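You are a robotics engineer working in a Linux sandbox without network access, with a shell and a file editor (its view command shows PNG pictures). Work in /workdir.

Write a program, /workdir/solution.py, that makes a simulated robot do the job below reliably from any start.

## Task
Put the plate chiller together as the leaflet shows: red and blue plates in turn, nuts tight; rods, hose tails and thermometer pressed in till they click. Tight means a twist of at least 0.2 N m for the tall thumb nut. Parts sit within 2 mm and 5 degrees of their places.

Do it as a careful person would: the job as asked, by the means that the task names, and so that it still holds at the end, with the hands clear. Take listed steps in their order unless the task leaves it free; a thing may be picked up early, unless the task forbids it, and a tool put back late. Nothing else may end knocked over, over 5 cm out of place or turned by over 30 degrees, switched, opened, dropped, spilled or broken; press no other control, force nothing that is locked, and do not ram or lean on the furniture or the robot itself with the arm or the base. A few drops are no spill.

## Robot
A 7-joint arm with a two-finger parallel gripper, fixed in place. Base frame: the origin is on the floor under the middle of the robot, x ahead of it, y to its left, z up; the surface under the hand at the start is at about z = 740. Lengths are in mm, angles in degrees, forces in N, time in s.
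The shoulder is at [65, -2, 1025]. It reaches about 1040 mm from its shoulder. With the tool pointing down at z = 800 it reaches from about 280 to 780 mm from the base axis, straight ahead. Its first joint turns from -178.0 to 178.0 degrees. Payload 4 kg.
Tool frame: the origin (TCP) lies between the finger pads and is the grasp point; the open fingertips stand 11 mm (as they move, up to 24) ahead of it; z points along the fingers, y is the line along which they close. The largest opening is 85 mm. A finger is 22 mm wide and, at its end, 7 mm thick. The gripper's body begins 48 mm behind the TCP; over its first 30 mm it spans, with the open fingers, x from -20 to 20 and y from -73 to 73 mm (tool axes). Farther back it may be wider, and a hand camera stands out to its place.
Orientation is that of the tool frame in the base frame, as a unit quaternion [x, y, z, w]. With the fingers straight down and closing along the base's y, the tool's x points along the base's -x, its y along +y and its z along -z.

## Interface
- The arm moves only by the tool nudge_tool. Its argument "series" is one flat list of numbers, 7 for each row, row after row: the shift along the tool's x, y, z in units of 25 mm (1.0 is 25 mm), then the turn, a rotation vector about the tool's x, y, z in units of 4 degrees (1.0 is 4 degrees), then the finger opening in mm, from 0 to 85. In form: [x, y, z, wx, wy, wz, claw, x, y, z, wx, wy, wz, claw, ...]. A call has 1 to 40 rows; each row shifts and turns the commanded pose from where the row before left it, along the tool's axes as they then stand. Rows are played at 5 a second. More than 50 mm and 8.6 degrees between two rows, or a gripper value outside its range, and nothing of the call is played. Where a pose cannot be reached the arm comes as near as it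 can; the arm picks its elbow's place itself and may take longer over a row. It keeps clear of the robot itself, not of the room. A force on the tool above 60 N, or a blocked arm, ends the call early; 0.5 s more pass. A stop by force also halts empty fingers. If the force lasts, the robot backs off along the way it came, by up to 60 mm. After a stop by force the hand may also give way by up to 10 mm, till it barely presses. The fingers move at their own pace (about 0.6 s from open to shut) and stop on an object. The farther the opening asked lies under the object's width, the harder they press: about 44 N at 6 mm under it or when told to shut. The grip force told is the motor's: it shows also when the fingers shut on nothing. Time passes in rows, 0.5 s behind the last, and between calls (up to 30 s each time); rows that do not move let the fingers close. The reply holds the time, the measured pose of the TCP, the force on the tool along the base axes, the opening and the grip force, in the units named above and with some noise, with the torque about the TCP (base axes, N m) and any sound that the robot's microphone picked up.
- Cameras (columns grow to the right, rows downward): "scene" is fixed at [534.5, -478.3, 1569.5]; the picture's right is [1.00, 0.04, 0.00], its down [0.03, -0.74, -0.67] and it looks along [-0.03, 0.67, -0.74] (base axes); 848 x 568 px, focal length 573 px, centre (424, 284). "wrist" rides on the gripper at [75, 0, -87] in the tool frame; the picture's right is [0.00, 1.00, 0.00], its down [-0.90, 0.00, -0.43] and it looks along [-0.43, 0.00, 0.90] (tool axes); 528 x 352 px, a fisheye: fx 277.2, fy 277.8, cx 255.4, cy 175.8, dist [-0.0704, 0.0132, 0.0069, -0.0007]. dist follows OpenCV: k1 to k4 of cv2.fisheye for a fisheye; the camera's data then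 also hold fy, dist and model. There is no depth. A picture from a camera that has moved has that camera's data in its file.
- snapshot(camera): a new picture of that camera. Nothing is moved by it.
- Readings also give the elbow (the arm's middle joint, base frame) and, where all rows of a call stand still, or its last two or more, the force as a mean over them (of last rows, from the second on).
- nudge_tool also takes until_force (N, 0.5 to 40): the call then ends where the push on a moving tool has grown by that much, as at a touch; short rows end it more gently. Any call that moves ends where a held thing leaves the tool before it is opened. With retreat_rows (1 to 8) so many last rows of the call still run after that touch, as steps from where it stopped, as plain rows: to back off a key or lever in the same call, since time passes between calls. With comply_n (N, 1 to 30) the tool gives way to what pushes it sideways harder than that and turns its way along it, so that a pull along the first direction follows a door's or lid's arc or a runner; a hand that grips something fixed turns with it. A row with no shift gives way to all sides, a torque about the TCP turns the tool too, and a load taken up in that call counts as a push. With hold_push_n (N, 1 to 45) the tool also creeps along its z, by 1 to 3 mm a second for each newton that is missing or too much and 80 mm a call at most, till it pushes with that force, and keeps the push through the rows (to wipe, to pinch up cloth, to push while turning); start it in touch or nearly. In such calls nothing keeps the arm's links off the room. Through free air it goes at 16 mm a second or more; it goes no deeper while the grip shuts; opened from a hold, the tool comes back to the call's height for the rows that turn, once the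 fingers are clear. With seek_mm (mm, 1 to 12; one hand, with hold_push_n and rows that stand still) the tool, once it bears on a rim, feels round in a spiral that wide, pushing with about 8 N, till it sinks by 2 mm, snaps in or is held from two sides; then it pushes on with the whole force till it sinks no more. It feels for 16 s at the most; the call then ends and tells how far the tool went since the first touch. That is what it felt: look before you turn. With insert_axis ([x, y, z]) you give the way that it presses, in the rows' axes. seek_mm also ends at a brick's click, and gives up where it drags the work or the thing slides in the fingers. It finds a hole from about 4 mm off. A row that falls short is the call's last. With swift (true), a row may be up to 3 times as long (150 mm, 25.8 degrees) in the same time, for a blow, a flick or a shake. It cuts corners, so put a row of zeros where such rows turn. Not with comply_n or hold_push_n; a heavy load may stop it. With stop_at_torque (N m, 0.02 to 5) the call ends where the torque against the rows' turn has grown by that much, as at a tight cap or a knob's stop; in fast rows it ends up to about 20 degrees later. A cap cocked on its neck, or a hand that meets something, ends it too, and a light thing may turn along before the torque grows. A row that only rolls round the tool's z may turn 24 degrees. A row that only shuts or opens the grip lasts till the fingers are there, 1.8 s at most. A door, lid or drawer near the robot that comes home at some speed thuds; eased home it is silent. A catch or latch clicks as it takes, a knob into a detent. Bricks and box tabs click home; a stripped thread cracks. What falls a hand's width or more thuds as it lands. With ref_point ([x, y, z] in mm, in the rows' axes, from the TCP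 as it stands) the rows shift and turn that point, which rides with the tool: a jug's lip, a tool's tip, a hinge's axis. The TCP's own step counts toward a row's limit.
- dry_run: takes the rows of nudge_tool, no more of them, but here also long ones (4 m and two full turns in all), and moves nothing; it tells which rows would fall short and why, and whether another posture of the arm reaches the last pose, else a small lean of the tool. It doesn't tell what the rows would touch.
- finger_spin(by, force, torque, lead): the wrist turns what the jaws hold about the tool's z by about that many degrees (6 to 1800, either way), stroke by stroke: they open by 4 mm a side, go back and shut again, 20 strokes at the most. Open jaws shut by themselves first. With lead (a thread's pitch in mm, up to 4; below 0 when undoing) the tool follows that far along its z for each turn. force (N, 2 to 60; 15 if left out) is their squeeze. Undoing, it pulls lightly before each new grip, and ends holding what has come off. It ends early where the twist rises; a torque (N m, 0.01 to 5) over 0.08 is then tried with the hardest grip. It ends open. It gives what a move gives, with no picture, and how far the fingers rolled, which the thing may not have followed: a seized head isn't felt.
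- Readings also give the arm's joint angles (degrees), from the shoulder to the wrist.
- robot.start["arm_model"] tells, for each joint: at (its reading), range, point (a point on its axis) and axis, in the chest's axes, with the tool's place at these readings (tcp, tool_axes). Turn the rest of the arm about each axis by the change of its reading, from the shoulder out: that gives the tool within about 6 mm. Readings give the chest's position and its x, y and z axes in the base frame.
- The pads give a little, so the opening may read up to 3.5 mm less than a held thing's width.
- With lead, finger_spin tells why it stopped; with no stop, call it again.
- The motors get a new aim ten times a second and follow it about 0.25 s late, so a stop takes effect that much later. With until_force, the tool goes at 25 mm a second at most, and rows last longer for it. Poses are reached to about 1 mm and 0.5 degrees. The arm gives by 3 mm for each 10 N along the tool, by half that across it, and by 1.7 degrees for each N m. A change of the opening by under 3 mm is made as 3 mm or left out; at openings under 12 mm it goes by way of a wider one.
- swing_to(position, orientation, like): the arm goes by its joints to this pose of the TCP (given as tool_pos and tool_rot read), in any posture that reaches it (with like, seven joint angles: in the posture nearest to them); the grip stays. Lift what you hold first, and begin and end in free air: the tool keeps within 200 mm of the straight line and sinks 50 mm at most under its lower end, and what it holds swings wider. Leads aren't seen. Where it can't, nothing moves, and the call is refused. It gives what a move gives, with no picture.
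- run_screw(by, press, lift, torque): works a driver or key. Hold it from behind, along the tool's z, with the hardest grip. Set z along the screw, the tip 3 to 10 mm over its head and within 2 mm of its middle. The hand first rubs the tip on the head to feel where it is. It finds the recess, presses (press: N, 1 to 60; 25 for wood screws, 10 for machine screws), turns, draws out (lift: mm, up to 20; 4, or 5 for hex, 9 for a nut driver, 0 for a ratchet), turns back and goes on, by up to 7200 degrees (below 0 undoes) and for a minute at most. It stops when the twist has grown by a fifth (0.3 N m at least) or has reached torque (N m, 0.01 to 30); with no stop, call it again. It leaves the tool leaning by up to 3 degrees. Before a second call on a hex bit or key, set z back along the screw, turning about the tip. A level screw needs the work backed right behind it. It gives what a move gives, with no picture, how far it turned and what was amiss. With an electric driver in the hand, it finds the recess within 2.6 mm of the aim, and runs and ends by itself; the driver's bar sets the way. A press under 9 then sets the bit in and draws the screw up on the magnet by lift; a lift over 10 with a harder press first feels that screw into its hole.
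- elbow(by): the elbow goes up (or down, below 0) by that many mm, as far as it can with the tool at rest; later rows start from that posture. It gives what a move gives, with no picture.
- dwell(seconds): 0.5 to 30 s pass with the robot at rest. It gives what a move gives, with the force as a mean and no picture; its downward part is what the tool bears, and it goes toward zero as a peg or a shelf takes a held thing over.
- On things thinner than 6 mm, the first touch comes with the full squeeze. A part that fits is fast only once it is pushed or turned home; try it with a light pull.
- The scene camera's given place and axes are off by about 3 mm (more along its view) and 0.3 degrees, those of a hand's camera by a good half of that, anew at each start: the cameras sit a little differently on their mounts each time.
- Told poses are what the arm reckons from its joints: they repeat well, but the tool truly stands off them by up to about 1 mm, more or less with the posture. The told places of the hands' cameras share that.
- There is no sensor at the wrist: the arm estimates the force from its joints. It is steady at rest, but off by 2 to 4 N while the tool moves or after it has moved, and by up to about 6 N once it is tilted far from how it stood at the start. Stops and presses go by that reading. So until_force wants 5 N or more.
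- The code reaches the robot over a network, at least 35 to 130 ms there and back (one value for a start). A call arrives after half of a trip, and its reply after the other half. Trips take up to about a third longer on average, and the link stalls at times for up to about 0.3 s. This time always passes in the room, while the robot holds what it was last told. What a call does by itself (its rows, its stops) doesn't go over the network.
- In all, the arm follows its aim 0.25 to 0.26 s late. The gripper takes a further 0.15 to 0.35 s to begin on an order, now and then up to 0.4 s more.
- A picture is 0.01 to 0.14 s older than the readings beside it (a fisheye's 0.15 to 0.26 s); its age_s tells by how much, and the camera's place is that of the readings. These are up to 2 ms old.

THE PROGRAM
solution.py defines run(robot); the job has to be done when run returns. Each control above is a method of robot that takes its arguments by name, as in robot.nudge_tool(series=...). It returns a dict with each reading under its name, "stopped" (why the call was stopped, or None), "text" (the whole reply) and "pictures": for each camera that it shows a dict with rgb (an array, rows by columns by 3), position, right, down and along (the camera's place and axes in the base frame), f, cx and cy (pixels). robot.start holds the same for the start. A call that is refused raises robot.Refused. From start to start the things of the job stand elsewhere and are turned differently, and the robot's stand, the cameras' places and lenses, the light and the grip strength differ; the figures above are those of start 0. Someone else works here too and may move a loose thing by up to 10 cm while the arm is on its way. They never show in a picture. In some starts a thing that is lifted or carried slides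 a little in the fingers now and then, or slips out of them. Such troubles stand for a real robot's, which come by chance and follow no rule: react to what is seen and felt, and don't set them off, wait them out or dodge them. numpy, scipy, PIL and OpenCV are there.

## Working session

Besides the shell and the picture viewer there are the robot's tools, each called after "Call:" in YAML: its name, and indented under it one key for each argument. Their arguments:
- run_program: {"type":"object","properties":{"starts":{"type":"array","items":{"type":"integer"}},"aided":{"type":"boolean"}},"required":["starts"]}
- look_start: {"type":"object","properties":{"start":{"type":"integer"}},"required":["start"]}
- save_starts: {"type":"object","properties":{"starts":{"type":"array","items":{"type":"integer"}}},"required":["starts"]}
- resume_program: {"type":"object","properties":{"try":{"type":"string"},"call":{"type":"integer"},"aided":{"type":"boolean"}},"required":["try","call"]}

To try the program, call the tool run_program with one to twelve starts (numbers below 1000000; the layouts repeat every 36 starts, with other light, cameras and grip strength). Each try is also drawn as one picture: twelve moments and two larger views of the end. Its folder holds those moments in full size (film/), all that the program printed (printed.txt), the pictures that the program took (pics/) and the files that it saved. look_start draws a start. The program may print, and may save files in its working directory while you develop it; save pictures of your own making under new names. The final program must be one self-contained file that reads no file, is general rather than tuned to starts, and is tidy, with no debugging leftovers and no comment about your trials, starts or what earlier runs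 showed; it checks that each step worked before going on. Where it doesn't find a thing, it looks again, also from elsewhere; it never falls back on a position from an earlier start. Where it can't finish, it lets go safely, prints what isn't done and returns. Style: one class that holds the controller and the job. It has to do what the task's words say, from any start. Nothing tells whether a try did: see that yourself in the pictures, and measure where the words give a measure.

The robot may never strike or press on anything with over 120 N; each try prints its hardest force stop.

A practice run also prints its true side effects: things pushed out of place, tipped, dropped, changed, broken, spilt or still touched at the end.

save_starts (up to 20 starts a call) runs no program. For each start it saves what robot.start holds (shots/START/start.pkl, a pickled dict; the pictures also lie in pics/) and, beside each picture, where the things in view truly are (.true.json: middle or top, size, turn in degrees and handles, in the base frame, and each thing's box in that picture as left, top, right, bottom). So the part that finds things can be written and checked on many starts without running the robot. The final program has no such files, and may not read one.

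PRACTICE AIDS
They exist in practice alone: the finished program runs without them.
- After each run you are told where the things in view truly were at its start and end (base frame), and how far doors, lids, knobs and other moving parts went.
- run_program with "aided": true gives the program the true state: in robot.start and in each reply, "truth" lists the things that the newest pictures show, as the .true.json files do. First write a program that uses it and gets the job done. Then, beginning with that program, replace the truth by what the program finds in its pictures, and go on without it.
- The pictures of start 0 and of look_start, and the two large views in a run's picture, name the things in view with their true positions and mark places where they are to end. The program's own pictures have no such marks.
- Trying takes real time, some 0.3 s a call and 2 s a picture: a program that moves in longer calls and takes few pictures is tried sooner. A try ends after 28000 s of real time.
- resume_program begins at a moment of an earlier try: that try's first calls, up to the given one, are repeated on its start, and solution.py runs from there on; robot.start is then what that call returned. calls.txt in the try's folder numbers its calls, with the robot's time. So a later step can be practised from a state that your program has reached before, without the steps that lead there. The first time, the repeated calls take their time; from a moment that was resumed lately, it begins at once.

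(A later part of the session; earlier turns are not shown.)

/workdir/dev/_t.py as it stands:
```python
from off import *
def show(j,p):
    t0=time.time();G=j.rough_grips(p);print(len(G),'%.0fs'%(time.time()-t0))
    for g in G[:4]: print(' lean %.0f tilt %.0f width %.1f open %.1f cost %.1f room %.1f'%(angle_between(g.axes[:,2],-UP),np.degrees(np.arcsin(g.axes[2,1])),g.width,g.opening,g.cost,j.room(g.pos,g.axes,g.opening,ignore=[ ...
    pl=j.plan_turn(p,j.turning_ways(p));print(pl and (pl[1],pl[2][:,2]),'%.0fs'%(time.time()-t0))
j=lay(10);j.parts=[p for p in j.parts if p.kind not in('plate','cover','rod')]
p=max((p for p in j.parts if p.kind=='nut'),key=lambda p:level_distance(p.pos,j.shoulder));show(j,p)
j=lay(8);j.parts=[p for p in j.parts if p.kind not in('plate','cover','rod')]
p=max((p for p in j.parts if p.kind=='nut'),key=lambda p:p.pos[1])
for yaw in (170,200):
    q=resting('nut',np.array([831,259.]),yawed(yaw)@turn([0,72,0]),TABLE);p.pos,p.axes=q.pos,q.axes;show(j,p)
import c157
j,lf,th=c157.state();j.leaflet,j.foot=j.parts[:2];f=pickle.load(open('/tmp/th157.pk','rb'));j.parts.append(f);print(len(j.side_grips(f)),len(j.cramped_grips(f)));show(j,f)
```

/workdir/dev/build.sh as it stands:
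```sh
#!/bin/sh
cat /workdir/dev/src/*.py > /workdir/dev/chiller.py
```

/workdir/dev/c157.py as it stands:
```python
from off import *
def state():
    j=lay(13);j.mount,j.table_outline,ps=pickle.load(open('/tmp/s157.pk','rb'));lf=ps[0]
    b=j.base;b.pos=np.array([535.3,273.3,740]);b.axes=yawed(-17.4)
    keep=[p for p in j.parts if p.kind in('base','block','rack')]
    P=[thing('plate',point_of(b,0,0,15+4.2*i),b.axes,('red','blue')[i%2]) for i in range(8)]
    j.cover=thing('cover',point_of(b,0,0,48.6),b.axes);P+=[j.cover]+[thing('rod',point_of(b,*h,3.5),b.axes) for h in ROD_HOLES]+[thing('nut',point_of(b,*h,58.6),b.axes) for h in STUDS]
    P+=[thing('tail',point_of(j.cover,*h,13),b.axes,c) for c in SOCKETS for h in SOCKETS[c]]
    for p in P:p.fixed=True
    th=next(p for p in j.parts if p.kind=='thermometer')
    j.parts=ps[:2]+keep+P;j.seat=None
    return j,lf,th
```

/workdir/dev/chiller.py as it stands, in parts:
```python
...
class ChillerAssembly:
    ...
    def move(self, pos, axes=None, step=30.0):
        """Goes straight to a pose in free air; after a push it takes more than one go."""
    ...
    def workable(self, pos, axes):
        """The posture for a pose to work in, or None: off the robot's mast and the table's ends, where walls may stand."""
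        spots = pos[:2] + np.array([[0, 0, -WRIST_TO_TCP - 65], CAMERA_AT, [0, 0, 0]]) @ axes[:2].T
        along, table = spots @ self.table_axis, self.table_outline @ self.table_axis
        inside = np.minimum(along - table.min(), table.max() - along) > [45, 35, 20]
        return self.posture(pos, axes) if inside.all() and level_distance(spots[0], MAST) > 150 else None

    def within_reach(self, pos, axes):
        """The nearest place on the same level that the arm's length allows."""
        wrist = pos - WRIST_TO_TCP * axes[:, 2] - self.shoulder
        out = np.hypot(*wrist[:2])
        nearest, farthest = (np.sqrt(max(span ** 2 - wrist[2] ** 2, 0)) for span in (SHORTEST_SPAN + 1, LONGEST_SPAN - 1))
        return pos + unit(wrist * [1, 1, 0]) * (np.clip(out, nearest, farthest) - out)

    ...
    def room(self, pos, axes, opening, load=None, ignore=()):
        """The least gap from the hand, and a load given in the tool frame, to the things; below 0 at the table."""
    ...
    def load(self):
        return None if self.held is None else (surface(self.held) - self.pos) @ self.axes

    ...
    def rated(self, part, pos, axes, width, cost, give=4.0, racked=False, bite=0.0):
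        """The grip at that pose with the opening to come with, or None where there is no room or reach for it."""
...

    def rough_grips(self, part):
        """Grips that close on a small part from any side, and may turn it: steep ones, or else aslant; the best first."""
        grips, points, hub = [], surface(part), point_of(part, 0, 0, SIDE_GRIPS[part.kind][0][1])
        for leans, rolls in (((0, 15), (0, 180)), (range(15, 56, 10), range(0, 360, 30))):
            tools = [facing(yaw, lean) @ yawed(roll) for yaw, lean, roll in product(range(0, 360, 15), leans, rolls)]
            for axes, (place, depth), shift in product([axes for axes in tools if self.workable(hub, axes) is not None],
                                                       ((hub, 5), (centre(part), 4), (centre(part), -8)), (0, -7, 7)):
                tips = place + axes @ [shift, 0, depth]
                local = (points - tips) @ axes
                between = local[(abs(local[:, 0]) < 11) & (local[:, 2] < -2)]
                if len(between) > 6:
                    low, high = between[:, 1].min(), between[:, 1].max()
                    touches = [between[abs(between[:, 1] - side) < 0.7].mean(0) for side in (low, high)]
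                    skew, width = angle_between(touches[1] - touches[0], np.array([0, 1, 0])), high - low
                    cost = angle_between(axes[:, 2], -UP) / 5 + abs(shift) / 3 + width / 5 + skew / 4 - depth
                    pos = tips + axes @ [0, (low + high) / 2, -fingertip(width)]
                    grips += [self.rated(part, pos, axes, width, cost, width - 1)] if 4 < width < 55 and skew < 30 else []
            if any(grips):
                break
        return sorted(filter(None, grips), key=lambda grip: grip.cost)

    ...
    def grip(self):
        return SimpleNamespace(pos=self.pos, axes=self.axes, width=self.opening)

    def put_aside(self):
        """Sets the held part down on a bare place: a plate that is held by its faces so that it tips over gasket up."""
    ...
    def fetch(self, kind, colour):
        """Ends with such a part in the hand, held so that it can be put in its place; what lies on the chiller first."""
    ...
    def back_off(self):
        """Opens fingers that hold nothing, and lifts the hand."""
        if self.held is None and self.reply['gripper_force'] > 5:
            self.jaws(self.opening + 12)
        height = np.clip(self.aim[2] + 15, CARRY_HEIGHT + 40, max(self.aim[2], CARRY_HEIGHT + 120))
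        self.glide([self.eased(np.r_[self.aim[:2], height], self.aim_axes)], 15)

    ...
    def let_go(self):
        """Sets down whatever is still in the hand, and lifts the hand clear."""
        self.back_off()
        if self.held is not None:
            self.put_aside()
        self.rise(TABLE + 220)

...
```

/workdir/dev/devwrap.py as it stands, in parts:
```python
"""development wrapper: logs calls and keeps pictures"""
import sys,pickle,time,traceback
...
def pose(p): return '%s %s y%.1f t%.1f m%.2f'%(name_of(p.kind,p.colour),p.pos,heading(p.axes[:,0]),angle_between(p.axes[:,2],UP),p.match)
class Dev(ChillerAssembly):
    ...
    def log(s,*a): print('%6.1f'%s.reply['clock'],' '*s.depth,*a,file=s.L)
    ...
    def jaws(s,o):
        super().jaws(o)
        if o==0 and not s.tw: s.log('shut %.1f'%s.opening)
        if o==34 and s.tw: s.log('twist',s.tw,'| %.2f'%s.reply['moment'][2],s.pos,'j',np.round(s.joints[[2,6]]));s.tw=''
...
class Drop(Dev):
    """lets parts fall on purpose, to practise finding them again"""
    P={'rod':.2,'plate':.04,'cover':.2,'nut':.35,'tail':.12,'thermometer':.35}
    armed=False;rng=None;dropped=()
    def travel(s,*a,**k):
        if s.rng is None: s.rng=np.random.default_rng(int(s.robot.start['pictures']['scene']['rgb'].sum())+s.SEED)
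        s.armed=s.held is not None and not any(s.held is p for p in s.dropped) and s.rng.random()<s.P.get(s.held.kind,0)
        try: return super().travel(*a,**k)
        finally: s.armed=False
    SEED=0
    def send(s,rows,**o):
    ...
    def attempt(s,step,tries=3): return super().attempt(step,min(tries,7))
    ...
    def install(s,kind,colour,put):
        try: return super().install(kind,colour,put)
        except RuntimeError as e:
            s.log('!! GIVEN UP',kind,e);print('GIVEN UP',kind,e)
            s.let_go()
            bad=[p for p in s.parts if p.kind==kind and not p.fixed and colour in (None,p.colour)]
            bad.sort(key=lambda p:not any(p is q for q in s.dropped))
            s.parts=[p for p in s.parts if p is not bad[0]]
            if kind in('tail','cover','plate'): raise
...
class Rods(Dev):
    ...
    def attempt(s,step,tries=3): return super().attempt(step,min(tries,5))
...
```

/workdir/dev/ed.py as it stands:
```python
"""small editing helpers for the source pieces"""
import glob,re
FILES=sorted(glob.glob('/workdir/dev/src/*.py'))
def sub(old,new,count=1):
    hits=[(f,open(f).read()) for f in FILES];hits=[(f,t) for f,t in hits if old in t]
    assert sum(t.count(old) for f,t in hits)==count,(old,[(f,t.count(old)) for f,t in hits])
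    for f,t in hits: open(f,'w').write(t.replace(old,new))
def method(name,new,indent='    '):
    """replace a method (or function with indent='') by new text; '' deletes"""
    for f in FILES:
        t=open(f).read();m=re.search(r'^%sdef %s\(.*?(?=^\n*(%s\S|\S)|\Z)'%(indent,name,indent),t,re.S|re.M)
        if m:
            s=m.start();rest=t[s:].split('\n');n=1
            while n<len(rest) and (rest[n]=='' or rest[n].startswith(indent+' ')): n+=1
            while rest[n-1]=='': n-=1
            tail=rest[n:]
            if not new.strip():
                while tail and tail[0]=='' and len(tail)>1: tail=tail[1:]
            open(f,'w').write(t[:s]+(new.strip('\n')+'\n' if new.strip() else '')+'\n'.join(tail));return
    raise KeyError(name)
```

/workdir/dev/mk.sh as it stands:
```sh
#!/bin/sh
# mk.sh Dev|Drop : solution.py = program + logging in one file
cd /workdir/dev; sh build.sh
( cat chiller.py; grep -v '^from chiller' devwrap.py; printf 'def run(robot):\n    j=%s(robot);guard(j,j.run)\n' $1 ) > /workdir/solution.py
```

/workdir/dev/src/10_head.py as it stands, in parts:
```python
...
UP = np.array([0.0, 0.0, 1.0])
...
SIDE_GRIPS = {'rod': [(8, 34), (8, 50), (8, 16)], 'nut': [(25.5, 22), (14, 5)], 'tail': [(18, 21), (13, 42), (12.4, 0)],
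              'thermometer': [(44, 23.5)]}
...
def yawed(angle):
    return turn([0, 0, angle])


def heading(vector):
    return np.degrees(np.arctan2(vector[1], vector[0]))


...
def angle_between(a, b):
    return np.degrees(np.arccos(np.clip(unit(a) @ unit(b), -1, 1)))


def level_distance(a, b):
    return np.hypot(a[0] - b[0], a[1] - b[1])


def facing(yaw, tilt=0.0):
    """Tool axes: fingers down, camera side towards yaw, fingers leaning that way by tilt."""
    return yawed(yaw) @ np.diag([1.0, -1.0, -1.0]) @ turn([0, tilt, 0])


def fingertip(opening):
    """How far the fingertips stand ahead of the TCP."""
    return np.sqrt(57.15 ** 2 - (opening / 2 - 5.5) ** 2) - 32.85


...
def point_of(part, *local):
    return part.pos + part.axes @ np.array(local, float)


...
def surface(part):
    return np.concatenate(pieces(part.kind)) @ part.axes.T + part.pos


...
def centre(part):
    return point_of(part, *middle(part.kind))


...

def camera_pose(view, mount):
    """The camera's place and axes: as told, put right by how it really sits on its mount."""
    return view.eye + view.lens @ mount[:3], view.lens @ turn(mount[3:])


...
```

```bash
cd /workdir; cat > /tmp/e.py <<'E'
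import sys; sys.path.insert(0,'/workdir/dev')
from ed import *
method('rough_grips','''
    def rough_grips(self, part):
        """Grips that close on a small part from any side, and may turn it: steep ones, or else aslant; the best first."""
        grips, points, hub = [], surface(part), point_of(part, 0, 0, SIDE_GRIPS[part.kind][0][1])
        for leans, rolls in (((0, 15), (0, 180)), (range(15, 56, 5), range(0, 360, 30))):
            tools = [facing(yaw, lean) @ yawed(roll) for yaw, lean, roll in product(range(0, 360, 10), leans, rolls)]
            for axes, (place, depth), shift in product([axes for axes in tools if self.workable(hub, axes) is not None],
                                                       ((hub, 7), (centre(part), 4), (centre(part), -8)), (0, -7, 7)):
                tips = place + axes @ [shift, 0, depth]
                width, offset, doubt = pinch((points - tips) @ axes)
                if 4 < width < 55 and doubt < 12:
                    cost = angle_between(axes[:, 2], -UP) / 5 + abs(shift) / 3 + width / 5 + doubt - depth / 2
                    grips.append(self.rated(part, tips + axes @ [0, offset, -fingertip(width)], axes, width, cost, width - 1))
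            if any(grips):
                break
        return sorted(filter(None, grips), key=lambda grip: grip.cost)
''')
sub("""def camera_pose(view, mount):""",'''def pinch(points):
    """Width and middle of what lies between the pads, of points given from the fingertips; and how unsafe that hold is."""
    between, about = (points[(abs(points[:, 0]) < 11 + rim) & (points[:, 2] < rim - 2)] for rim in (0, 4))
    if len(between) < 7:
        return 0, 0, np.inf
    low, high = between[:, 1].min(), between[:, 1].max()
    touches = [between[abs(between[:, 1] - side) < 0.7].mean(0) for side in (low, high)]
    skew = angle_between(touches[1] - touches[0], np.array([0, 1, 0]))
    return high - low, (low + high) / 2, skew / 3 + 2 * min(np.ptp(about[:, 1]) - high + low, 3)


def camera_pose(view, mount):''')
E
python3 /tmp/e.py; sh dev/build.sh; cd dev; sed -i 's/j.posture(g.pos,g.axes).round())/j.posture(g.pos,g.axes).round(),np.round(pinch((surface(p)-g.pos)@g.axes-[0,0,fingertip(g.width)])[2],1))/' _t.py; python3 _t.py
```

```text
5 4s
 lean 40 tilt 40 width 25.7 open 32.7 cost 29.8 room 4.0 [-0.  -5.5 23.3] [71. 79.  0. 27. 35. 47. 31.] 10.2
 lean 40 tilt 40 width 25.7 open 32.7 cost 32.1 room 3.5 [-7.  -5.5 23.3] [71. 81.  0. 24. 34. 48. 32.] 10.2
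 lean 40 tilt -40 width 25.7 open 32.7 cost 34.4 room 3.5 [ 7.   5.5 23.3] [  71.   81.    0.   24.   34.   48. -148.] 10.2
 lean 55 tilt 24 width 21.7 open 28.7 cost 40.6 room 2.8 [ 0.  -3.1 32. ] [77. 83.  0. 32. 64. 50. 56.] 9.7
(array([537.7, 495.2, 778.1]), array([ 0.,  0., -1.])) 8s
96 7s
 lean 40 tilt 0 width 26.8 open 33.8 cost 24.1 room 3.5 [ 3.7 -4.  23.3] [ 33.  82.   0.  23.  42.  68. -87.] 3.0
 lean 40 tilt -0 width 26.8 open 33.8 cost 24.2 room 3.5 [-3.7  4.  23.3] [33. 82.  0. 23. 42. 68. 93.] 3.0
 lean 40 tilt 19 width 25.3 open 41.3 cost 25.8 room 1.8 [ 0.  -0.5 31.8] [ 32.  73.   0.  42.  45.  54. -56.] 1.6
 lean 45 tilt -0 width 26.8 open 33.8 cost 26.9 room 3.3 [ 3.9  4.  23.6] [34. 82.  0. 26. 48. 67. 88.] 2.2
(array([668.7, 233.3, 766.6]), array([ 0.5, -0.4, -0.8])) 16s
71 8s
 lean 25 tilt 25 width 20.5 open 36.5 cost 24.1 room 9.3 [-7.   4.3 32.1] [27. 74.  0. 31. 21. 59. 35.] 7.1
 lean 35 tilt 35 width 23.2 open 39.2 cost 25.3 room 7.4 [ 0.   3.6 32. ] [31. 74.  0. 37. 37. 56. 12.] 6.9
 lean 30 tilt 30 width 20.5 open 36.5 cost 25.4 room 11.0 [-7.   3.3 32.1] [28. 71.  0. 40. 28. 51. 27.] 7.7
 lean 35 tilt 35 width 23.4 open 39.4 cost 25.8 room 12.5 [-7.   3.8 32. ] [30. 70.  0. 47. 38. 45. 17.] 6.5
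(array([683.3, 233. , 785.7]), array([ 0.,  0., -1.])) 15s
0 0
18 5s
 lean 15 tilt 0 width 4.5 open 20.5 cost 14.7 room 12.0 [ 7.   0.4 32.2] [ 20.  55.   0.  67. -11.  45.  37.] 3.5
 lean 15 tilt 0 width 4.5 open 20.5 cost 14.8 room 12.0 [ 7.  -1.7 32.2] [21. 55.  0. 69. -7. 43. 24.] 3.9
 lean 15 tilt -0 width 4.5 open 20.5 cost 16.8 room 12.0 [-7.  -0.4 32.2] [  20.   55.    0.   67.  -11.   45. -143.] 3.5
 lean 15 tilt 0 width 4.5 open 20.5 cost 17.1 room 8.4 [-0.   0.4 32.2] [ 20.  56.   0.  65. -10.  46.  36.] 7.2
(array([650. , 188.7, 795.9]), array([ 0.2,  0.2, -1. ])) 11s
```

```bash
cd /workdir; cat >> dev/devwrap.py <<'E'
class Leaf(Dev):
    """practises parts that lie at the leaflet's foot or beside it"""
    prefer=None
    def loose(s,kind,colour):
        parts=super().loose(kind,colour)
        return [p for p in parts if p is s.prefer] or parts
    def get(s,p):
        s.prefer=p;s.attempt(lambda:s.held is not None or s.fetch(p.kind,p.colour),6)
    def drop(s,p,rng,beside):
        L=s.foot.axes
        for _ in range(600):
            place=s.foot.pos+L@([rng.choice([-1,1])*rng.uniform(232,265),rng.uniform(-10,50),22] if beside else [rng.uniform(-200,200),rng.uniform(-4,14),rng.uniform(45,75)])
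            axes=facing(heading(L[:,1])+rng.uniform(-50,50),rng.uniform(0,40))@yawed(rng.choice([0,180,90,-90]))
            pos=place-axes@((centre(p)-s.pos)@s.axes)
            if s.workable(pos,axes) is not None and level_distance(place,s.shoulder)<860 and s.room(pos,axes,s.opening+14)>3 and s.room(pos,axes,s.opening,s.load())>-3: break
        else: raise RuntimeError('no place to drop')
        s.travel(s.within_reach(pos+25*UP,axes),axes);s.move(pos)
        s.log('DROP',pose(p),(centre(p)-s.foot.pos)@L);s.jaws(s.opening+14);p.seen=False;s.back_off()
    def fit_rods(s):
        rng=np.random.default_rng(int(s.robot.start['pictures']['scene']['rgb'].sum()))
        of=lambda k:sorted((p for p in s.parts if p.kind==k),key=lambda p:level_distance(p.pos,s.shoulder))
        todo=[(p,None) for p in of('nut')[-1:] if level_distance(p.pos,s.shoulder)>870]
        todo+=[(of('thermometer')[0],0),(of('nut')[0],rng.integers(2)),(of('tail')[0],rng.integers(2)),(of('rod')[0],0)]
        for p,beside in todo:
            if s.reply['clock']>800: break
            try:
                s.get(p)
                if beside is not None: s.drop(p,rng,beside);s.get(p)
                s.log('GOT',pose(p));print('got',p.kind,beside);s.put_aside()
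            except RuntimeError as e:
                s.log('!! GIVEN UP',p.kind,e);print('GIVEN UP',p.kind,beside,e);s.let_go()
        raise RuntimeError('enough')
E
sh dev/mk.sh Leaf
```

```text
(no output)
```

Call:
run_program:
  starts: [10,46,82,13,8,4,7,11,14,20,27,33]

```text
start 10: the program ran to its end; ended at 876 s after 337 calls; force stops 0; side effects: none; picture: runs/027_start10/film.png
truly, at the start (base frame, mm): chiller base middle [393.0, 526.0, 782.0], turned 154.0 degrees; red gasket plate middle [82.0, 568.0, 756.0], turned -51.0 degrees; red gasket plate middle [149.0, 623.0, 756.0], turned -51.0 degrees; red gasket plate middle [216.0, 677.0, 756.0], turned -51.0 degrees; red gasket plate middle [282.0, 731.0, 756.0], turned -51.0 degrees; blue gasket plate middle [580.0, 82.0, 756.0], turned -49.0 degrees; blue gasket plate middle [644.0, 139.0, 756.0], turned -49.0 degrees; blue gasket plate middle [709.0, 195.0, 756.0], turned -49.0 degrees; blue gasket plate middle [773.0, 252.0, 756.0], turned -49.0 degrees; black pressure plate middle [286.0, 407.0, 754.0], turned -45.0 degrees; brass guide rod middle [449.0, 337.0, 791.0], turned -40.0 degrees; brass guide rod middle [549.0, 252.0, 791.0], turned -40.0 degrees; tall thumb nut middle [519.0, 430.0, 753.0], turned 130.0 degrees; tall thumb nut middle [479.0, 780.0, 753.0], turned -122.0 degrees; tall thumb nut middle [669.0, 332.0, 753.0], turned 127.0 degrees; tall thumb nut middle [596.0, 431.0, 753.0], turned -46.0 degrees
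truly, at the end (base frame, mm): chiller base middle [393.0, 526.0, 782.0], turned 154.0 degrees; red gasket plate middle [82.0, 568.0, 756.0], turned -51.0 degrees; red gasket plate middle [149.0, 623.0, 756.0], turned -51.0 degrees; red gasket plate middle [216.0, 677.0, 756.0], turned -51.0 degrees; red gasket plate middle [282.0, 731.0, 756.0], turned -51.0 degrees; blue gasket plate middle [580.0, 82.0, 756.0], turned -49.0 degrees; blue gasket plate middle [644.0, 139.0, 756.0], turned -49.0 degrees; blue gasket plate middle [709.0, 195.0, 756.0], turned -49.0 degrees; blue gasket plate middle [773.0, 252.0, 756.0], turned -49.0 degrees; black pressure plate middle [286.0, 407.0, 754.0], turned -45.0 degrees; brass guide rod middle [448.0, 336.0, 791.0], turned -40.0 degrees; brass guide rod middle [549.0, 251.0, 791.0], turned -40.0 degrees; tall thumb nut middle [610.0, 376.0, 753.0], turned -166.0 degrees; tall thumb nut middle [736.0, -100.0, 753.0], turned -122.0 degrees; tall thumb nut middle [669.0, 332.0, 753.0], turned 127.0 degrees; tall thumb nut middle [596.0, 431.0, 753.0], turned -46.0 degrees
Trying again: the thumb nut is not where it was.
got nut None
got thermometer 0
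Trying again: the thumb nut is not where it was.
got nut 0
Stopped: enough. Not done: guide rods, gasket plates, pressure plate, thumb nuts, hose tails, thermometer

start 46: the program ran to its end; ended at 1168 s after 401 calls; force stops 0; side effects: none; picture: runs/027_start46/film.png
truly, at the start (base frame, mm): chiller base middle [393.0, 526.0, 782.0], turned 154.0 degrees; red gasket plate middle [82.0, 568.0, 756.0], turned -51.0 degrees; red gasket plate middle [149.0, 623.0, 756.0], turned -51.0 degrees; red gasket plate middle [216.0, 677.0, 756.0], turned -51.0 degrees; red gasket plate middle [282.0, 731.0, 756.0], turned -51.0 degrees; blue gasket plate middle [580.0, 82.0, 756.0], turned -49.0 degrees; blue gasket plate middle [644.0, 139.0, 756.0], turned -49.0 degrees; blue gasket plate middle [709.0, 196.0, 756.0], turned -49.0 degrees; blue gasket plate middle [773.0, 253.0, 756.0], turned -49.0 degrees; black pressure plate middle [286.0, 407.0, 754.0], turned -45.0 degrees; brass guide rod middle [449.0, 337.0, 791.0], turned -40.0 degrees; brass guide rod middle [549.0, 252.0, 791.0], turned -40.0 degrees; tall thumb nut middle [518.0, 430.0, 753.0], turned 130.0 degrees; tall thumb nut middle [479.0, 780.0, 753.0], turned -122.0 degrees; tall thumb nut middle [669.0, 333.0, 753.0], turned 127.0 degrees; tall thumb nut middle [596.0, 431.0, 753.0], turned -46.0 degrees
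truly, at the end (base frame, mm): chiller base middle [393.0, 526.0, 782.0], turned 154.0 degrees; red gasket plate middle [82.0, 568.0, 756.0], turned -51.0 degrees; red gasket plate middle [149.0, 623.0, 756.0], turned -51.0 degrees; red gasket plate middle [216.0, 677.0, 756.0], turned -51.0 degrees; red gasket plate middle [282.0, 731.0, 756.0], turned -51.0 degrees; blue gasket plate middle [580.0, 82.0, 756.0], turned -49.0 degrees; blue gasket plate middle [644.0, 139.0, 756.0], turned -49.0 degrees; blue gasket plate middle [709.0, 196.0, 756.0], turned -49.0 degrees; blue gasket plate middle [773.0, 253.0, 756.0], turned -49.0 degrees; black pressure plate middle [286.0, 407.0, 754.0], turned -45.0 degrees; brass guide rod middle [448.0, 337.0, 791.0], turned -40.0 degrees; brass guide rod middle [549.0, 251.0, 791.0], turned -40.0 degrees; tall thumb nut middle [518.0, 430.0, 753.0], turned 130.0 degrees; tall thumb nut middle [734.0, -24.0, 753.0], turned -110.0 degrees; tall thumb nut middle [669.0, 333.0, 753.0], turned 127.0 degrees; tall thumb nut middle [596.0, 431.0, 753.0], turned -46.0 degrees
Trying again: the fingers missed the thumb nut.
Trying again: there is no way to grip the thumb nut.
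Trying again: the thumb nut is not where it was.
got nut None
Trying again: the thermometer is not where it was.
Trying again: there is no way to grip the thermometer.
Trying again: the thermometer is not where it was.
Trying again: the thermometer is not where it was.
got thermometer 0
Stopped: enough. Not done: guide rods, gasket plates, pressure plate, thumb nuts, hose tails, thermometer

start 82: the program ran to its end; ended at 834 s after 362 calls; force stops 0; side effects: none; picture: runs/027_start82/film.png
truly, at the start (base frame, mm): chiller base middle [393.0, 526.0, 782.0], turned 154.0 degrees; red gasket plate middle [82.0, 568.0, 756.0], turned -51.0 degrees; red gasket plate middle [149.0, 623.0, 756.0], turned -51.0 degrees; red gasket plate middle [216.0, 677.0, 756.0], turned -51.0 degrees; red gasket plate middle [282.0, 731.0, 756.0], turned -51.0 degrees; blue gasket plate middle [580.0, 82.0, 756.0], turned -49.0 degrees; blue gasket plate middle [644.0, 139.0, 756.0], turned -49.0 degrees; blue gasket plate middle [709.0, 195.0, 756.0], turned -49.0 degrees; blue gasket plate middle [773.0, 252.0, 756.0], turned -49.0 degrees; black pressure plate middle [286.0, 407.0, 754.0], turned -45.0 degrees; brass guide rod middle [449.0, 337.0, 791.0], turned -40.0 degrees; brass guide rod middle [549.0, 252.0, 791.0], turned -40.0 degrees; tall thumb nut middle [519.0, 430.0, 753.0], turned 130.0 degrees; tall thumb nut middle [479.0, 780.0, 753.0], turned -122.0 degrees; tall thumb nut middle [669.0, 332.0, 753.0], turned 127.0 degrees; tall thumb nut middle [596.0, 431.0, 753.0], turned -46.0 degrees
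truly, at the end (base frame, mm): chiller base middle [393.0, 526.0, 782.0], turned 154.0 degrees; red gasket plate middle [82.0, 568.0, 756.0], turned -51.0 degrees; red gasket plate middle [149.0, 623.0, 756.0], turned -51.0 degrees; red gasket plate middle [216.0, 677.0, 756.0], turned -51.0 degrees; red gasket plate middle [282.0, 731.0, 756.0], turned -51.0 degrees; blue gasket plate middle [580.0, 82.0, 756.0], turned -49.0 degrees; blue gasket plate middle [644.0, 139.0, 756.0], turned -49.0 degrees; blue gasket plate middle [709.0, 195.0, 756.0], turned -49.0 degrees; blue gasket plate middle [773.0, 252.0, 756.0], turned -49.0 degrees; black pressure plate middle [286.0, 407.0, 754.0], turned -45.0 degrees; brass guide rod middle [448.0, 337.0, 791.0], turned -40.0 degrees; brass guide rod middle [549.0, 251.0, 791.0], turned -40.0 degrees; tall thumb nut middle [535.0, 450.0, 753.0], turned 122.0 degrees; tall thumb nut middle [686.0, -50.0, 753.0], turned -124.0 degrees; tall thumb nut middle [669.0, 332.0, 753.0], turned 127.0 degrees; tall thumb nut middle [596.0, 431.0, 753.0], turned -46.0 degrees
Trying again: the thumb nut is not where it was.
got nut None
got thermometer 0
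got nut 1
got tail 1
Stopped: enough. Not done: guide rods, gasket plates, pressure plate, thumb nuts, hose tails, thermometer

start 13: the program ran to its end; ended at 1019 s after 312 calls; force stops 0; side effects: none; picture: runs/027_start13/film.png
truly, at the start (base frame, mm): chiller base middle [535.0, 273.0, 782.0], turned -17.0 degrees; red gasket plate middle [174.0, 373.0, 756.0], turned -45.0 degrees; red gasket plate middle [234.0, 434.0, 756.0], turned -45.0 degrees; red gasket plate middle [295.0, 495.0, 756.0], turned -45.0 degrees; red gasket plate middle [356.0, 555.0, 756.0], turned -45.0 degrees; blue gasket plate middle [667.0, -87.0, 756.0], turned -53.0 degrees; blue gasket plate middle [735.0, -35.0, 756.0], turned -53.0 degrees; blue gasket plate middle [803.0, 17.0, 756.0], turned -53.0 degrees; blue gasket plate middle [871.0, 70.0, 756.0], turned -53.0 degrees; black pressure plate middle [355.0, 196.0, 754.0], turned -45.0 degrees; brass guide rod middle [465.0, 110.0, 791.0], turned -49.0 degrees; brass guide rod middle [552.0, 11.0, 791.0], turned -49.0 degrees; tall thumb nut middle [316.0, 105.0, 753.0], turned -168.0 degrees; tall thumb nut middle [457.0, 422.0, 753.0], turned -127.0 degrees; tall thumb nut middle [738.0, 141.0, 753.0], turned -60.0 degrees; tall thumb nut middle [692.0, 188.0, 753.0], turned 54.0 degrees
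truly, at the end (base frame, mm): chiller base middle [535.0, 273.0, 782.0], turned -17.0 degrees; red gasket plate middle [174.0, 373.0, 756.0], turned -45.0 degrees; red gasket plate middle [234.0, 434.0, 756.0], turned -45.0 degrees; red gasket plate middle [295.0, 495.0, 756.0], turned -45.0 degrees; red gasket plate middle [356.0, 555.0, 756.0], turned -45.0 degrees; blue gasket plate middle [667.0, -87.0, 756.0], turned -53.0 degrees; blue gasket plate middle [735.0, -35.0, 756.0], turned -53.0 degrees; blue gasket plate middle [803.0, 17.0, 756.0], turned -53.0 degrees; blue gasket plate middle [871.0, 70.0, 756.0], turned -53.0 degrees; black pressure plate middle [355.0, 196.0, 754.0], turned -45.0 degrees; brass guide rod middle [465.0, 110.0, 791.0], turned -49.0 degrees; brass guide rod middle [552.0, 11.0, 791.0], turned -49.0 degrees; tall thumb nut middle [316.0, 105.0, 753.0], turned -168.0 degrees; tall thumb nut middle [457.0, 422.0, 753.0], turned -127.0 degrees; tall thumb nut middle [719.0, 116.0, 751.0], turned -38.0 degrees; tall thumb nut middle [692.0, 188.0, 753.0], turned 54.0 degrees
Trying again: the thermometer is not where it was.
Trying again: the thermometer is not where it was.
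Trying again: the thermometer is not where it was.
Trying again: the fingers missed the thermometer.
Trying again: the fingers missed the thermometer.
GIVEN UP thermometer 0 the fingers met something beside the thermometer
Stopped: enough. Not done: guide rods, gasket plates, pressure plate, thumb nuts, hose tails, thermometer

start 8: the program ran to its end; ended at 1002 s after 394 calls; force stops 0; side effects: none; picture: runs/027_start8/film.png
truly, at the start (base frame, mm): chiller base middle [571.0, 0.0, 782.0], turned -91.0 degrees; red gasket plate middle [404.0, 330.0, 756.0], turned -90.0 degrees; red gasket plate middle [490.0, 329.0, 756.0], turned -90.0 degrees; red gasket plate middle [576.0, 329.0, 756.0], turned -90.0 degrees; red gasket plate middle [662.0, 328.0, 756.0], turned -90.0 degrees; blue gasket plate middle [469.0, -347.0, 756.0], turned -91.0 degrees; blue gasket plate middle [555.0, -348.0, 756.0], turned -91.0 degrees; blue gasket plate middle [641.0, -350.0, 756.0], turned -91.0 degrees; blue gasket plate middle [727.0, -352.0, 756.0], turned -91.0 degrees; black pressure plate middle [441.0, 103.0, 754.0], turned -91.0 degrees; brass guide rod middle [468.0, -62.0, 791.0], turned -90.0 degrees; brass guide rod middle [468.0, -194.0, 791.0], turned -90.0 degrees; tall thumb nut middle [729.0, 280.0, 753.0], turned -82.0 degrees; tall thumb nut middle [710.0, -22.0, 753.0], turned 39.0 degrees; tall thumb nut middle [618.0, -222.0, 753.0], turned -146.0 degrees; tall thumb nut middle [589.0, -156.0, 753.0], turned -11.0 degrees
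truly, at the end (base frame, mm): chiller base middle [570.0, -1.0, 782.0], turned -91.0 degrees; red gasket plate middle [404.0, 330.0, 756.0], turned -90.0 degrees; red gasket plate middle [490.0, 329.0, 756.0], turned -90.0 degrees; red gasket plate middle [576.0, 329.0, 756.0], turned -90.0 degrees; red gasket plate middle [662.0, 328.0, 756.0], turned -90.0 degrees; blue gasket plate middle [469.0, -347.0, 756.0], turned -91.0 degrees; blue gasket plate middle [555.0, -348.0, 756.0], turned -91.0 degrees; blue gasket plate middle [641.0, -350.0, 756.0], turned -91.0 degrees; blue gasket plate middle [727.0, -352.0, 756.0], turned -91.0 degrees; black pressure plate middle [441.0, 103.0, 754.0], turned -91.0 degrees; brass guide rod middle [769.0, 54.0, 744.0], turned 175.0 degrees; brass guide rod middle [468.0, -194.0, 791.0], turned -90.0 degrees; tall thumb nut middle [729.0, 280.0, 753.0], turned -82.0 degrees; tall thumb nut middle [710.0, -22.0, 753.0], turned 39.0 degrees; tall thumb nut middle [618.0, -222.0, 753.0], turned -146.0 degrees; tall thumb nut middle [636.0, 198.0, 753.0], turned 72.0 degrees
got thermometer 0
got nut 1
got tail 0
Trying again: the fingers missed the guide rod.
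Trying again: the fingers missed the guide rod.
Trying again: the fingers missed the guide rod.
Trying again: there is no way to grip the guide rod.
Trying again: there is no way to grip the guide rod.
GIVEN UP rod 0 there is no way to grip the guide rod
Stopped: enough. Not done: guide rods, gasket plates, pressure plate, thumb nuts, hose tails, thermometer

start 4: the program ran to its end; ended at 937 s after 381 calls; force stops 0; side effects: none; picture: runs/027_start4/film.png
truly, at the start (base frame, mm): chiller base middle [515.0, -36.0, 782.0], turned -89.0 degrees; red gasket plate middle [323.0, 308.0, 756.0], turned -103.0 degrees; red gasket plate middle [406.0, 289.0, 756.0], turned -103.0 degrees; red gasket plate middle [490.0, 270.0, 756.0], turned -103.0 degrees; red gasket plate middle [574.0, 251.0, 756.0], turned -103.0 degrees; blue gasket plate middle [323.0, -405.0, 756.0], turned -90.0 degrees; blue gasket plate middle [409.0, -405.0, 756.0], turned -90.0 degrees; blue gasket plate middle [495.0, -406.0, 756.0], turned -90.0 degrees; blue gasket plate middle [581.0, -406.0, 756.0], turned -90.0 degrees; black pressure plate middle [337.0, 93.0, 754.0], turned -5.0 degrees; brass guide rod middle [391.0, -113.0, 791.0], turned -92.0 degrees; brass guide rod middle [386.0, -245.0, 791.0], turned -92.0 degrees; tall thumb nut middle [604.0, 60.0, 753.0], turned 13.0 degrees; tall thumb nut middle [515.0, 103.0, 753.0], turned 4.0 degrees; tall thumb nut middle [774.0, -352.0, 753.0], turned 46.0 degrees; tall thumb nut middle [315.0, -21.0, 753.0], turned -17.0 degrees
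truly, at the end (base frame, mm): chiller base middle [515.0, -36.0, 782.0], turned -89.0 degrees; red gasket plate middle [323.0, 308.0, 756.0], turned -103.0 degrees; red gasket plate middle [406.0, 289.0, 756.0], turned -103.0 degrees; red gasket plate middle [490.0, 270.0, 756.0], turned -103.0 degrees; red gasket plate middle [574.0, 251.0, 756.0], turned -103.0 degrees; blue gasket plate middle [323.0, -405.0, 756.0], turned -90.0 degrees; blue gasket plate middle [409.0, -405.0, 756.0], turned -90.0 degrees; blue gasket plate middle [495.0, -406.0, 756.0], turned -90.0 degrees; blue gasket plate middle [581.0, -406.0, 756.0], turned -90.0 degrees; black pressure plate middle [337.0, 93.0, 754.0], turned -5.0 degrees; brass guide rod middle [391.0, -113.0, 791.0], turned -92.0 degrees; brass guide rod middle [386.0, -245.0, 791.0], turned -92.0 degrees; tall thumb nut middle [604.0, 60.0, 753.0], turned 13.0 degrees; tall thumb nut middle [515.0, 103.0, 753.0], turned 4.0 degrees; tall thumb nut middle [774.0, -352.0, 753.0], turned 46.0 degrees; tall thumb nut middle [435.0, -576.0, 753.0], turned -159.0 degrees
got thermometer 0
Trying again: the fingers missed the thumb nut.
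got nut 0
got tail 0
Stopped: enough. Not done: guide rods, gasket plates, pressure plate, thumb nuts, hose tails, thermometer

start 7: the program ran to its end; ended at 858 s after 353 calls; force stops 0; side effects: none; picture: runs/027_start7/film.png
truly, at the start (base frame, mm): chiller base middle [509.0, 354.0, 782.0], turned -45.0 degrees; red gasket plate middle [128.0, 467.0, 756.0], turned -53.0 degrees; red gasket plate middle [196.0, 519.0, 756.0], turned -53.0 degrees; red gasket plate middle [265.0, 571.0, 756.0], turned -53.0 degrees; red gasket plate middle [333.0, 623.0, 756.0], turned -53.0 degrees; blue gasket plate middle [637.0, 26.0, 756.0], turned -44.0 degrees; blue gasket plate middle [697.0, 88.0, 756.0], turned -44.0 degrees; blue gasket plate middle [757.0, 149.0, 756.0], turned -44.0 degrees; blue gasket plate middle [817.0, 211.0, 756.0], turned -44.0 degrees; black pressure plate middle [327.0, 310.0, 754.0], turned -41.0 degrees; brass guide rod middle [450.0, 210.0, 791.0], turned -47.0 degrees; brass guide rod middle [541.0, 114.0, 791.0], turned -47.0 degrees; tall thumb nut middle [401.0, 509.0, 753.0], turned 61.0 degrees; tall thumb nut middle [507.0, 482.0, 753.0], turned -159.0 degrees; tall thumb nut middle [371.0, 127.0, 753.0], turned -27.0 degrees; tall thumb nut middle [610.0, 415.0, 753.0], turned 58.0 degrees
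truly, at the end (base frame, mm): chiller base middle [509.0, 354.0, 782.0], turned -45.0 degrees; red gasket plate middle [128.0, 467.0, 756.0], turned -53.0 degrees; red gasket plate middle [196.0, 519.0, 756.0], turned -53.0 degrees; red gasket plate middle [265.0, 571.0, 756.0], turned -53.0 degrees; red gasket plate middle [333.0, 623.0, 756.0], turned -53.0 degrees; blue gasket plate middle [637.0, 26.0, 756.0], turned -44.0 degrees; blue gasket plate middle [697.0, 88.0, 756.0], turned -44.0 degrees; blue gasket plate middle [757.0, 149.0, 756.0], turned -44.0 degrees; blue gasket plate middle [817.0, 211.0, 756.0], turned -44.0 degrees; black pressure plate middle [327.0, 310.0, 754.0], turned -41.0 degrees; brass guide rod middle [450.0, 210.0, 791.0], turned -47.0 degrees; brass guide rod middle [541.0, 114.0, 791.0], turned -47.0 degrees; tall thumb nut middle [401.0, 509.0, 753.0], turned 61.0 degrees; tall thumb nut middle [507.0, 482.0, 753.0], turned -159.0 degrees; tall thumb nut middle [60.0, 600.0, 753.0], turned 73.0 degrees; tall thumb nut middle [610.0, 415.0, 753.0], turned 58.0 degrees
got thermometer 0
got nut 0
got tail 1
Stopped: enough. Not done: guide rods, gasket plates, pressure plate, thumb nuts, hose tails, thermometer

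start 11: the program ran to its end; ended at 637 s after 293 calls; force stops 0; side effects: none; picture: runs/027_start11/film.png
truly, at the start (base frame, mm): chiller base middle [550.0, -81.0, 782.0], turned -93.0 degrees; red gasket plate middle [408.0, 233.0, 756.0], turned -92.0 degrees; red gasket plate middle [494.0, 230.0, 756.0], turned -92.0 degrees; red gasket plate middle [580.0, 226.0, 756.0], turned -92.0 degrees; red gasket plate middle [666.0, 223.0, 756.0], turned -92.0 degrees; blue gasket plate middle [379.0, -442.0, 756.0], turned -90.0 degrees; blue gasket plate middle [465.0, -442.0, 756.0], turned -90.0 degrees; blue gasket plate middle [551.0, -441.0, 756.0], turned -90.0 degrees; blue gasket plate middle [637.0, -441.0, 756.0], turned -90.0 degrees; black pressure plate middle [393.0, -6.0, 754.0], turned -91.0 degrees; brass guide rod middle [418.0, -162.0, 791.0], turned -90.0 degrees; brass guide rod middle [418.0, -294.0, 791.0], turned -90.0 degrees; tall thumb nut middle [300.0, -62.0, 753.0], turned 57.0 degrees; tall thumb nut middle [673.0, 67.0, 753.0], turned -97.0 degrees; tall thumb nut middle [616.0, -269.0, 753.0], turned 113.0 degrees; tall thumb nut middle [664.0, -78.0, 753.0], turned -45.0 degrees
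truly, at the end (base frame, mm): chiller base middle [550.0, -81.0, 782.0], turned -93.0 degrees; red gasket plate middle [408.0, 233.0, 756.0], turned -92.0 degrees; red gasket plate middle [494.0, 230.0, 756.0], turned -92.0 degrees; red gasket plate middle [580.0, 226.0, 756.0], turned -92.0 degrees; red gasket plate middle [666.0, 223.0, 756.0], turned -92.0 degrees; blue gasket plate middle [379.0, -442.0, 756.0], turned -90.0 degrees; blue gasket plate middle [465.0, -442.0, 756.0], turned -90.0 degrees; blue gasket plate middle [551.0, -441.0, 756.0], turned -90.0 degrees; blue gasket plate middle [637.0, -441.0, 756.0], turned -90.0 degrees; black pressure plate middle [393.0, -6.0, 754.0], turned -91.0 degrees; brass guide rod middle [670.0, -122.0, 744.0], turned -170.0 degrees; brass guide rod middle [418.0, -294.0, 791.0], turned -90.0 degrees; tall thumb nut middle [636.0, 375.0, 753.0], turned 163.0 degrees; tall thumb nut middle [673.0, 67.0, 753.0], turned -97.0 degrees; tall thumb nut middle [616.0, -269.0, 753.0], turned 113.0 degrees; tall thumb nut middle [651.0, -75.0, 751.0], turned -109.0 degrees
got thermometer 0
got nut 1
Trying again: the red hose tail slipped out of the fingers.
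got tail 1
got rod 0
GIVEN UP rod 0 the guide rod slipped out of the fingers
Stopped: enough. Not done: guide rods, gasket plates, pressure plate, thumb nuts, hose tails, thermometer

start 14: the program ran to its end; ended at 679 s after 295 calls; force stops 0; side effects: none; picture: runs/027_start14/film.png
truly, at the start (base frame, mm): chiller base middle [560.0, 240.0, 782.0], turned -90.0 degrees; red gasket plate middle [344.0, 570.0, 756.0], turned -87.0 degrees; red gasket plate middle [430.0, 575.0, 756.0], turned -87.0 degrees; red gasket plate middle [516.0, 579.0, 756.0], turned -87.0 degrees; red gasket plate middle [602.0, 583.0, 756.0], turned -87.0 degrees; blue gasket plate middle [449.0, -116.0, 756.0], turned -103.0 degrees; blue gasket plate middle [533.0, -135.0, 756.0], turned -103.0 degrees; blue gasket plate middle [617.0, -154.0, 756.0], turned -103.0 degrees; blue gasket plate middle [700.0, -174.0, 756.0], turned -103.0 degrees; black pressure plate middle [362.0, 339.0, 754.0], turned -90.0 degrees; brass guide rod middle [418.0, 188.0, 791.0], turned -90.0 degrees; brass guide rod middle [418.0, 56.0, 791.0], turned -90.0 degrees; tall thumb nut middle [528.0, 447.0, 753.0], turned 51.0 degrees; tall thumb nut middle [586.0, 397.0, 753.0], turned -149.0 degrees; tall thumb nut middle [646.0, 238.0, 753.0], turned 2.0 degrees; tall thumb nut middle [560.0, 47.0, 753.0], turned -172.0 degrees
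truly, at the end (base frame, mm): chiller base middle [560.0, 240.0, 782.0], turned -90.0 degrees; red gasket plate middle [344.0, 570.0, 756.0], turned -87.0 degrees; red gasket plate middle [430.0, 575.0, 756.0], turned -87.0 degrees; red gasket plate middle [516.0, 579.0, 756.0], turned -87.0 degrees; red gasket plate middle [602.0, 583.0, 756.0], turned -87.0 degrees; blue gasket plate middle [449.0, -116.0, 756.0], turned -103.0 degrees; blue gasket plate middle [533.0, -135.0, 756.0], turned -103.0 degrees; blue gasket plate middle [617.0, -154.0, 756.0], turned -103.0 degrees; blue gasket plate middle [700.0, -174.0, 756.0], turned -103.0 degrees; black pressure plate middle [362.0, 339.0, 754.0], turned -90.0 degrees; brass guide rod middle [418.0, 188.0, 791.0], turned -90.0 degrees; brass guide rod middle [587.0, 79.0, 744.0], turned 159.0 degrees; tall thumb nut middle [528.0, 447.0, 753.0], turned 51.0 degrees; tall thumb nut middle [575.0, 393.0, 751.0], turned -128.0 degrees; tall thumb nut middle [646.0, 238.0, 753.0], turned 2.0 degrees; tall thumb nut middle [536.0, 2.0, 753.0], turned 3.0 degrees
got thermometer 0
got nut 1
got tail 1
got rod 0
Stopped: enough. Not done: guide rods, gasket plates, pressure plate, thumb nuts, hose tails, thermometer

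start 20: the program ran to its end; ended at 1310 s after 496 calls; force stops 0; side effects: none; picture: runs/027_start20/film.png
truly, at the start (base frame, mm): chiller base middle [510.0, -160.0, 782.0], turned -90.0 degrees; red gasket plate middle [382.0, 151.0, 756.0], turned -66.0 degrees; red gasket plate middle [461.0, 186.0, 756.0], turned -66.0 degrees; red gasket plate middle [540.0, 220.0, 756.0], turned -66.0 degrees; red gasket plate middle [619.0, 254.0, 756.0], turned -66.0 degrees; blue gasket plate middle [340.0, -518.0, 756.0], turned -95.0 degrees; blue gasket plate middle [426.0, -526.0, 756.0], turned -95.0 degrees; blue gasket plate middle [511.0, -534.0, 756.0], turned -95.0 degrees; blue gasket plate middle [597.0, -541.0, 756.0], turned -95.0 degrees; black pressure plate middle [335.0, -119.0, 754.0], turned -180.0 degrees; brass guide rod middle [368.0, -212.0, 791.0], turned -90.0 degrees; brass guide rod middle [368.0, -344.0, 791.0], turned -90.0 degrees; tall thumb nut middle [369.0, 12.0, 753.0], turned -142.0 degrees; tall thumb nut middle [577.0, 22.0, 753.0], turned 143.0 degrees; tall thumb nut middle [576.0, -302.0, 753.0], turned -99.0 degrees; tall thumb nut middle [459.0, -298.0, 753.0], turned -30.0 degrees
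truly, at the end (base frame, mm): chiller base middle [510.0, -160.0, 782.0], turned -90.0 degrees; red gasket plate middle [382.0, 151.0, 756.0], turned -66.0 degrees; red gasket plate middle [461.0, 186.0, 756.0], turned -66.0 degrees; red gasket plate middle [540.0, 220.0, 756.0], turned -66.0 degrees; red gasket plate middle [619.0, 254.0, 756.0], turned -66.0 degrees; blue gasket plate middle [340.0, -518.0, 756.0], turned -95.0 degrees; blue gasket plate middle [426.0, -526.0, 756.0], turned -95.0 degrees; blue gasket plate middle [511.0, -534.0, 756.0], turned -95.0 degrees; blue gasket plate middle [597.0, -541.0, 756.0], turned -95.0 degrees; black pressure plate middle [335.0, -119.0, 754.0], turned -180.0 degrees; brass guide rod middle [580.0, -230.0, 744.0], turned -172.0 degrees; brass guide rod middle [368.0, -345.0, 791.0], turned -90.0 degrees; tall thumb nut middle [586.0, -375.0, 753.0], turned 140.0 degrees; tall thumb nut middle [577.0, 22.0, 753.0], turned 143.0 degrees; tall thumb nut middle [576.0, -304.0, 753.0], turned -99.0 degrees; tall thumb nut middle [459.0, -298.0, 753.0], turned -30.0 degrees
got thermometer 0
Trying again: the thumb nut is not where it was.
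got nut 0
Trying again: there is no way to grip the blue hose tail.
got tail 0
Trying again: there is no way to grip the guide rod.
Trying again: the fingers missed the guide rod.
Trying again: there is no way to grip the guide rod.
Trying again: the fingers missed the guide rod.
Trying again: the fingers missed the guide rod.
GIVEN UP rod 0 there is no way to grip the guide rod
Stopped: enough. Not done: guide rods, gasket plates, pressure plate, thumb nuts, hose tails, thermometer

start 27: the program ran to its end; ended at 885 s after 305 calls; force stops 0; side effects: none; picture: runs/027_start27/film.png
truly, at the start (base frame, mm): chiller base middle [474.0, 318.0, 782.0], turned -45.0 degrees; red gasket plate middle [86.0, 455.0, 756.0], turned -47.0 degrees; red gasket plate middle [149.0, 514.0, 756.0], turned -47.0 degrees; red gasket plate middle [212.0, 572.0, 756.0], turned -47.0 degrees; red gasket plate middle [275.0, 630.0, 756.0], turned -47.0 degrees; blue gasket plate middle [583.0, -66.0, 756.0], turned -36.0 degrees; blue gasket plate middle [634.0, 3.0, 756.0], turned -36.0 degrees; blue gasket plate middle [685.0, 72.0, 756.0], turned -36.0 degrees; blue gasket plate middle [736.0, 141.0, 756.0], turned -36.0 degrees; black pressure plate middle [285.0, 280.0, 754.0], turned -45.0 degrees; brass guide rod middle [422.0, 177.0, 791.0], turned -36.0 degrees; brass guide rod middle [529.0, 99.0, 791.0], turned -36.0 degrees; tall thumb nut middle [174.0, 237.0, 753.0], turned -123.0 degrees; tall thumb nut middle [368.0, 429.0, 753.0], turned 87.0 degrees; tall thumb nut middle [606.0, 225.0, 753.0], turned 138.0 degrees; tall thumb nut middle [557.0, 372.0, 753.0], turned -102.0 degrees
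truly, at the end (base frame, mm): chiller base middle [474.0, 318.0, 782.0], turned -45.0 degrees; red gasket plate middle [86.0, 455.0, 756.0], turned -47.0 degrees; red gasket plate middle [149.0, 514.0, 756.0], turned -47.0 degrees; red gasket plate middle [212.0, 572.0, 756.0], turned -47.0 degrees; red gasket plate middle [275.0, 630.0, 756.0], turned -47.0 degrees; blue gasket plate middle [583.0, -66.0, 756.0], turned -36.0 degrees; blue gasket plate middle [634.0, 3.0, 756.0], turned -36.0 degrees; blue gasket plate middle [685.0, 72.0, 756.0], turned -36.0 degrees; blue gasket plate middle [736.0, 141.0, 756.0], turned -36.0 degrees; black pressure plate middle [285.0, 280.0, 754.0], turned -45.0 degrees; brass guide rod middle [422.0, 177.0, 791.0], turned -36.0 degrees; brass guide rod middle [529.0, 99.0, 791.0], turned -36.0 degrees; tall thumb nut middle [436.0, 552.0, 753.0], turned -110.0 degrees; tall thumb nut middle [368.0, 429.0, 753.0], turned 87.0 degrees; tall thumb nut middle [606.0, 225.0, 753.0], turned 138.0 degrees; tall thumb nut middle [557.0, 372.0, 753.0], turned -102.0 degrees
got thermometer 0
Trying again: the thumb nut is not where it was.
Trying again: the fingers missed the thumb nut.
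Trying again: the thumb nut is not where it was.
got nut 1
Stopped: enough. Not done: guide rods, gasket plates, pressure plate, thumb nuts, hose tails, thermometer

start 33: the program ran to its end; ended at 898 s after 376 calls; force stops 0; side effects: none; picture: runs/027_start33/film.png
truly, at the start (base frame, mm): chiller base middle [515.0, -55.0, 782.0], turned -91.0 degrees; red gasket plate middle [367.0, 285.0, 756.0], turned -81.0 degrees; red gasket plate middle [452.0, 298.0, 756.0], turned -81.0 degrees; red gasket plate middle [537.0, 310.0, 756.0], turned -81.0 degrees; red gasket plate middle [622.0, 323.0, 756.0], turned -81.0 degrees; blue gasket plate middle [412.0, -389.0, 756.0], turned -88.0 degrees; blue gasket plate middle [498.0, -386.0, 756.0], turned -88.0 degrees; blue gasket plate middle [584.0, -384.0, 756.0], turned -88.0 degrees; blue gasket plate middle [670.0, -381.0, 756.0], turned -88.0 degrees; black pressure plate middle [322.0, 23.0, 754.0], turned -88.0 degrees; brass guide rod middle [356.0, -123.0, 791.0], turned -91.0 degrees; brass guide rod middle [354.0, -255.0, 791.0], turned -91.0 degrees; tall thumb nut middle [546.0, 117.0, 753.0], turned -150.0 degrees; tall thumb nut middle [620.0, -245.0, 753.0], turned -175.0 degrees; tall thumb nut middle [485.0, 80.0, 753.0], turned 139.0 degrees; tall thumb nut middle [640.0, -63.0, 753.0], turned -102.0 degrees
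truly, at the end (base frame, mm): chiller base middle [515.0, -55.0, 782.0], turned -91.0 degrees; red gasket plate middle [367.0, 285.0, 756.0], turned -81.0 degrees; red gasket plate middle [452.0, 298.0, 756.0], turned -81.0 degrees; red gasket plate middle [537.0, 310.0, 756.0], turned -81.0 degrees; red gasket plate middle [622.0, 323.0, 756.0], turned -81.0 degrees; blue gasket plate middle [412.0, -389.0, 756.0], turned -88.0 degrees; blue gasket plate middle [498.0, -386.0, 756.0], turned -88.0 degrees; blue gasket plate middle [584.0, -384.0, 756.0], turned -88.0 degrees; blue gasket plate middle [670.0, -381.0, 756.0], turned -88.0 degrees; black pressure plate middle [322.0, 23.0, 754.0], turned -88.0 degrees; brass guide rod middle [484.0, 101.0, 744.0], turned -145.0 degrees; brass guide rod middle [354.0, -255.0, 791.0], turned -91.0 degrees; tall thumb nut middle [546.0, 117.0, 753.0], turned -150.0 degrees; tall thumb nut middle [620.0, -245.0, 753.0], turned -175.0 degrees; tall thumb nut middle [310.0, -375.0, 753.0], turned -146.0 degrees; tall thumb nut middle [640.0, -63.0, 753.0], turned -103.0 degrees
got thermometer 0
Trying again: the thumb nut is not where it was.
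got nut 0
got tail 0
got rod 0
Stopped: enough. Not done: guide rods, gasket plates, pressure plate, thumb nuts, hose tails, thermometer
```

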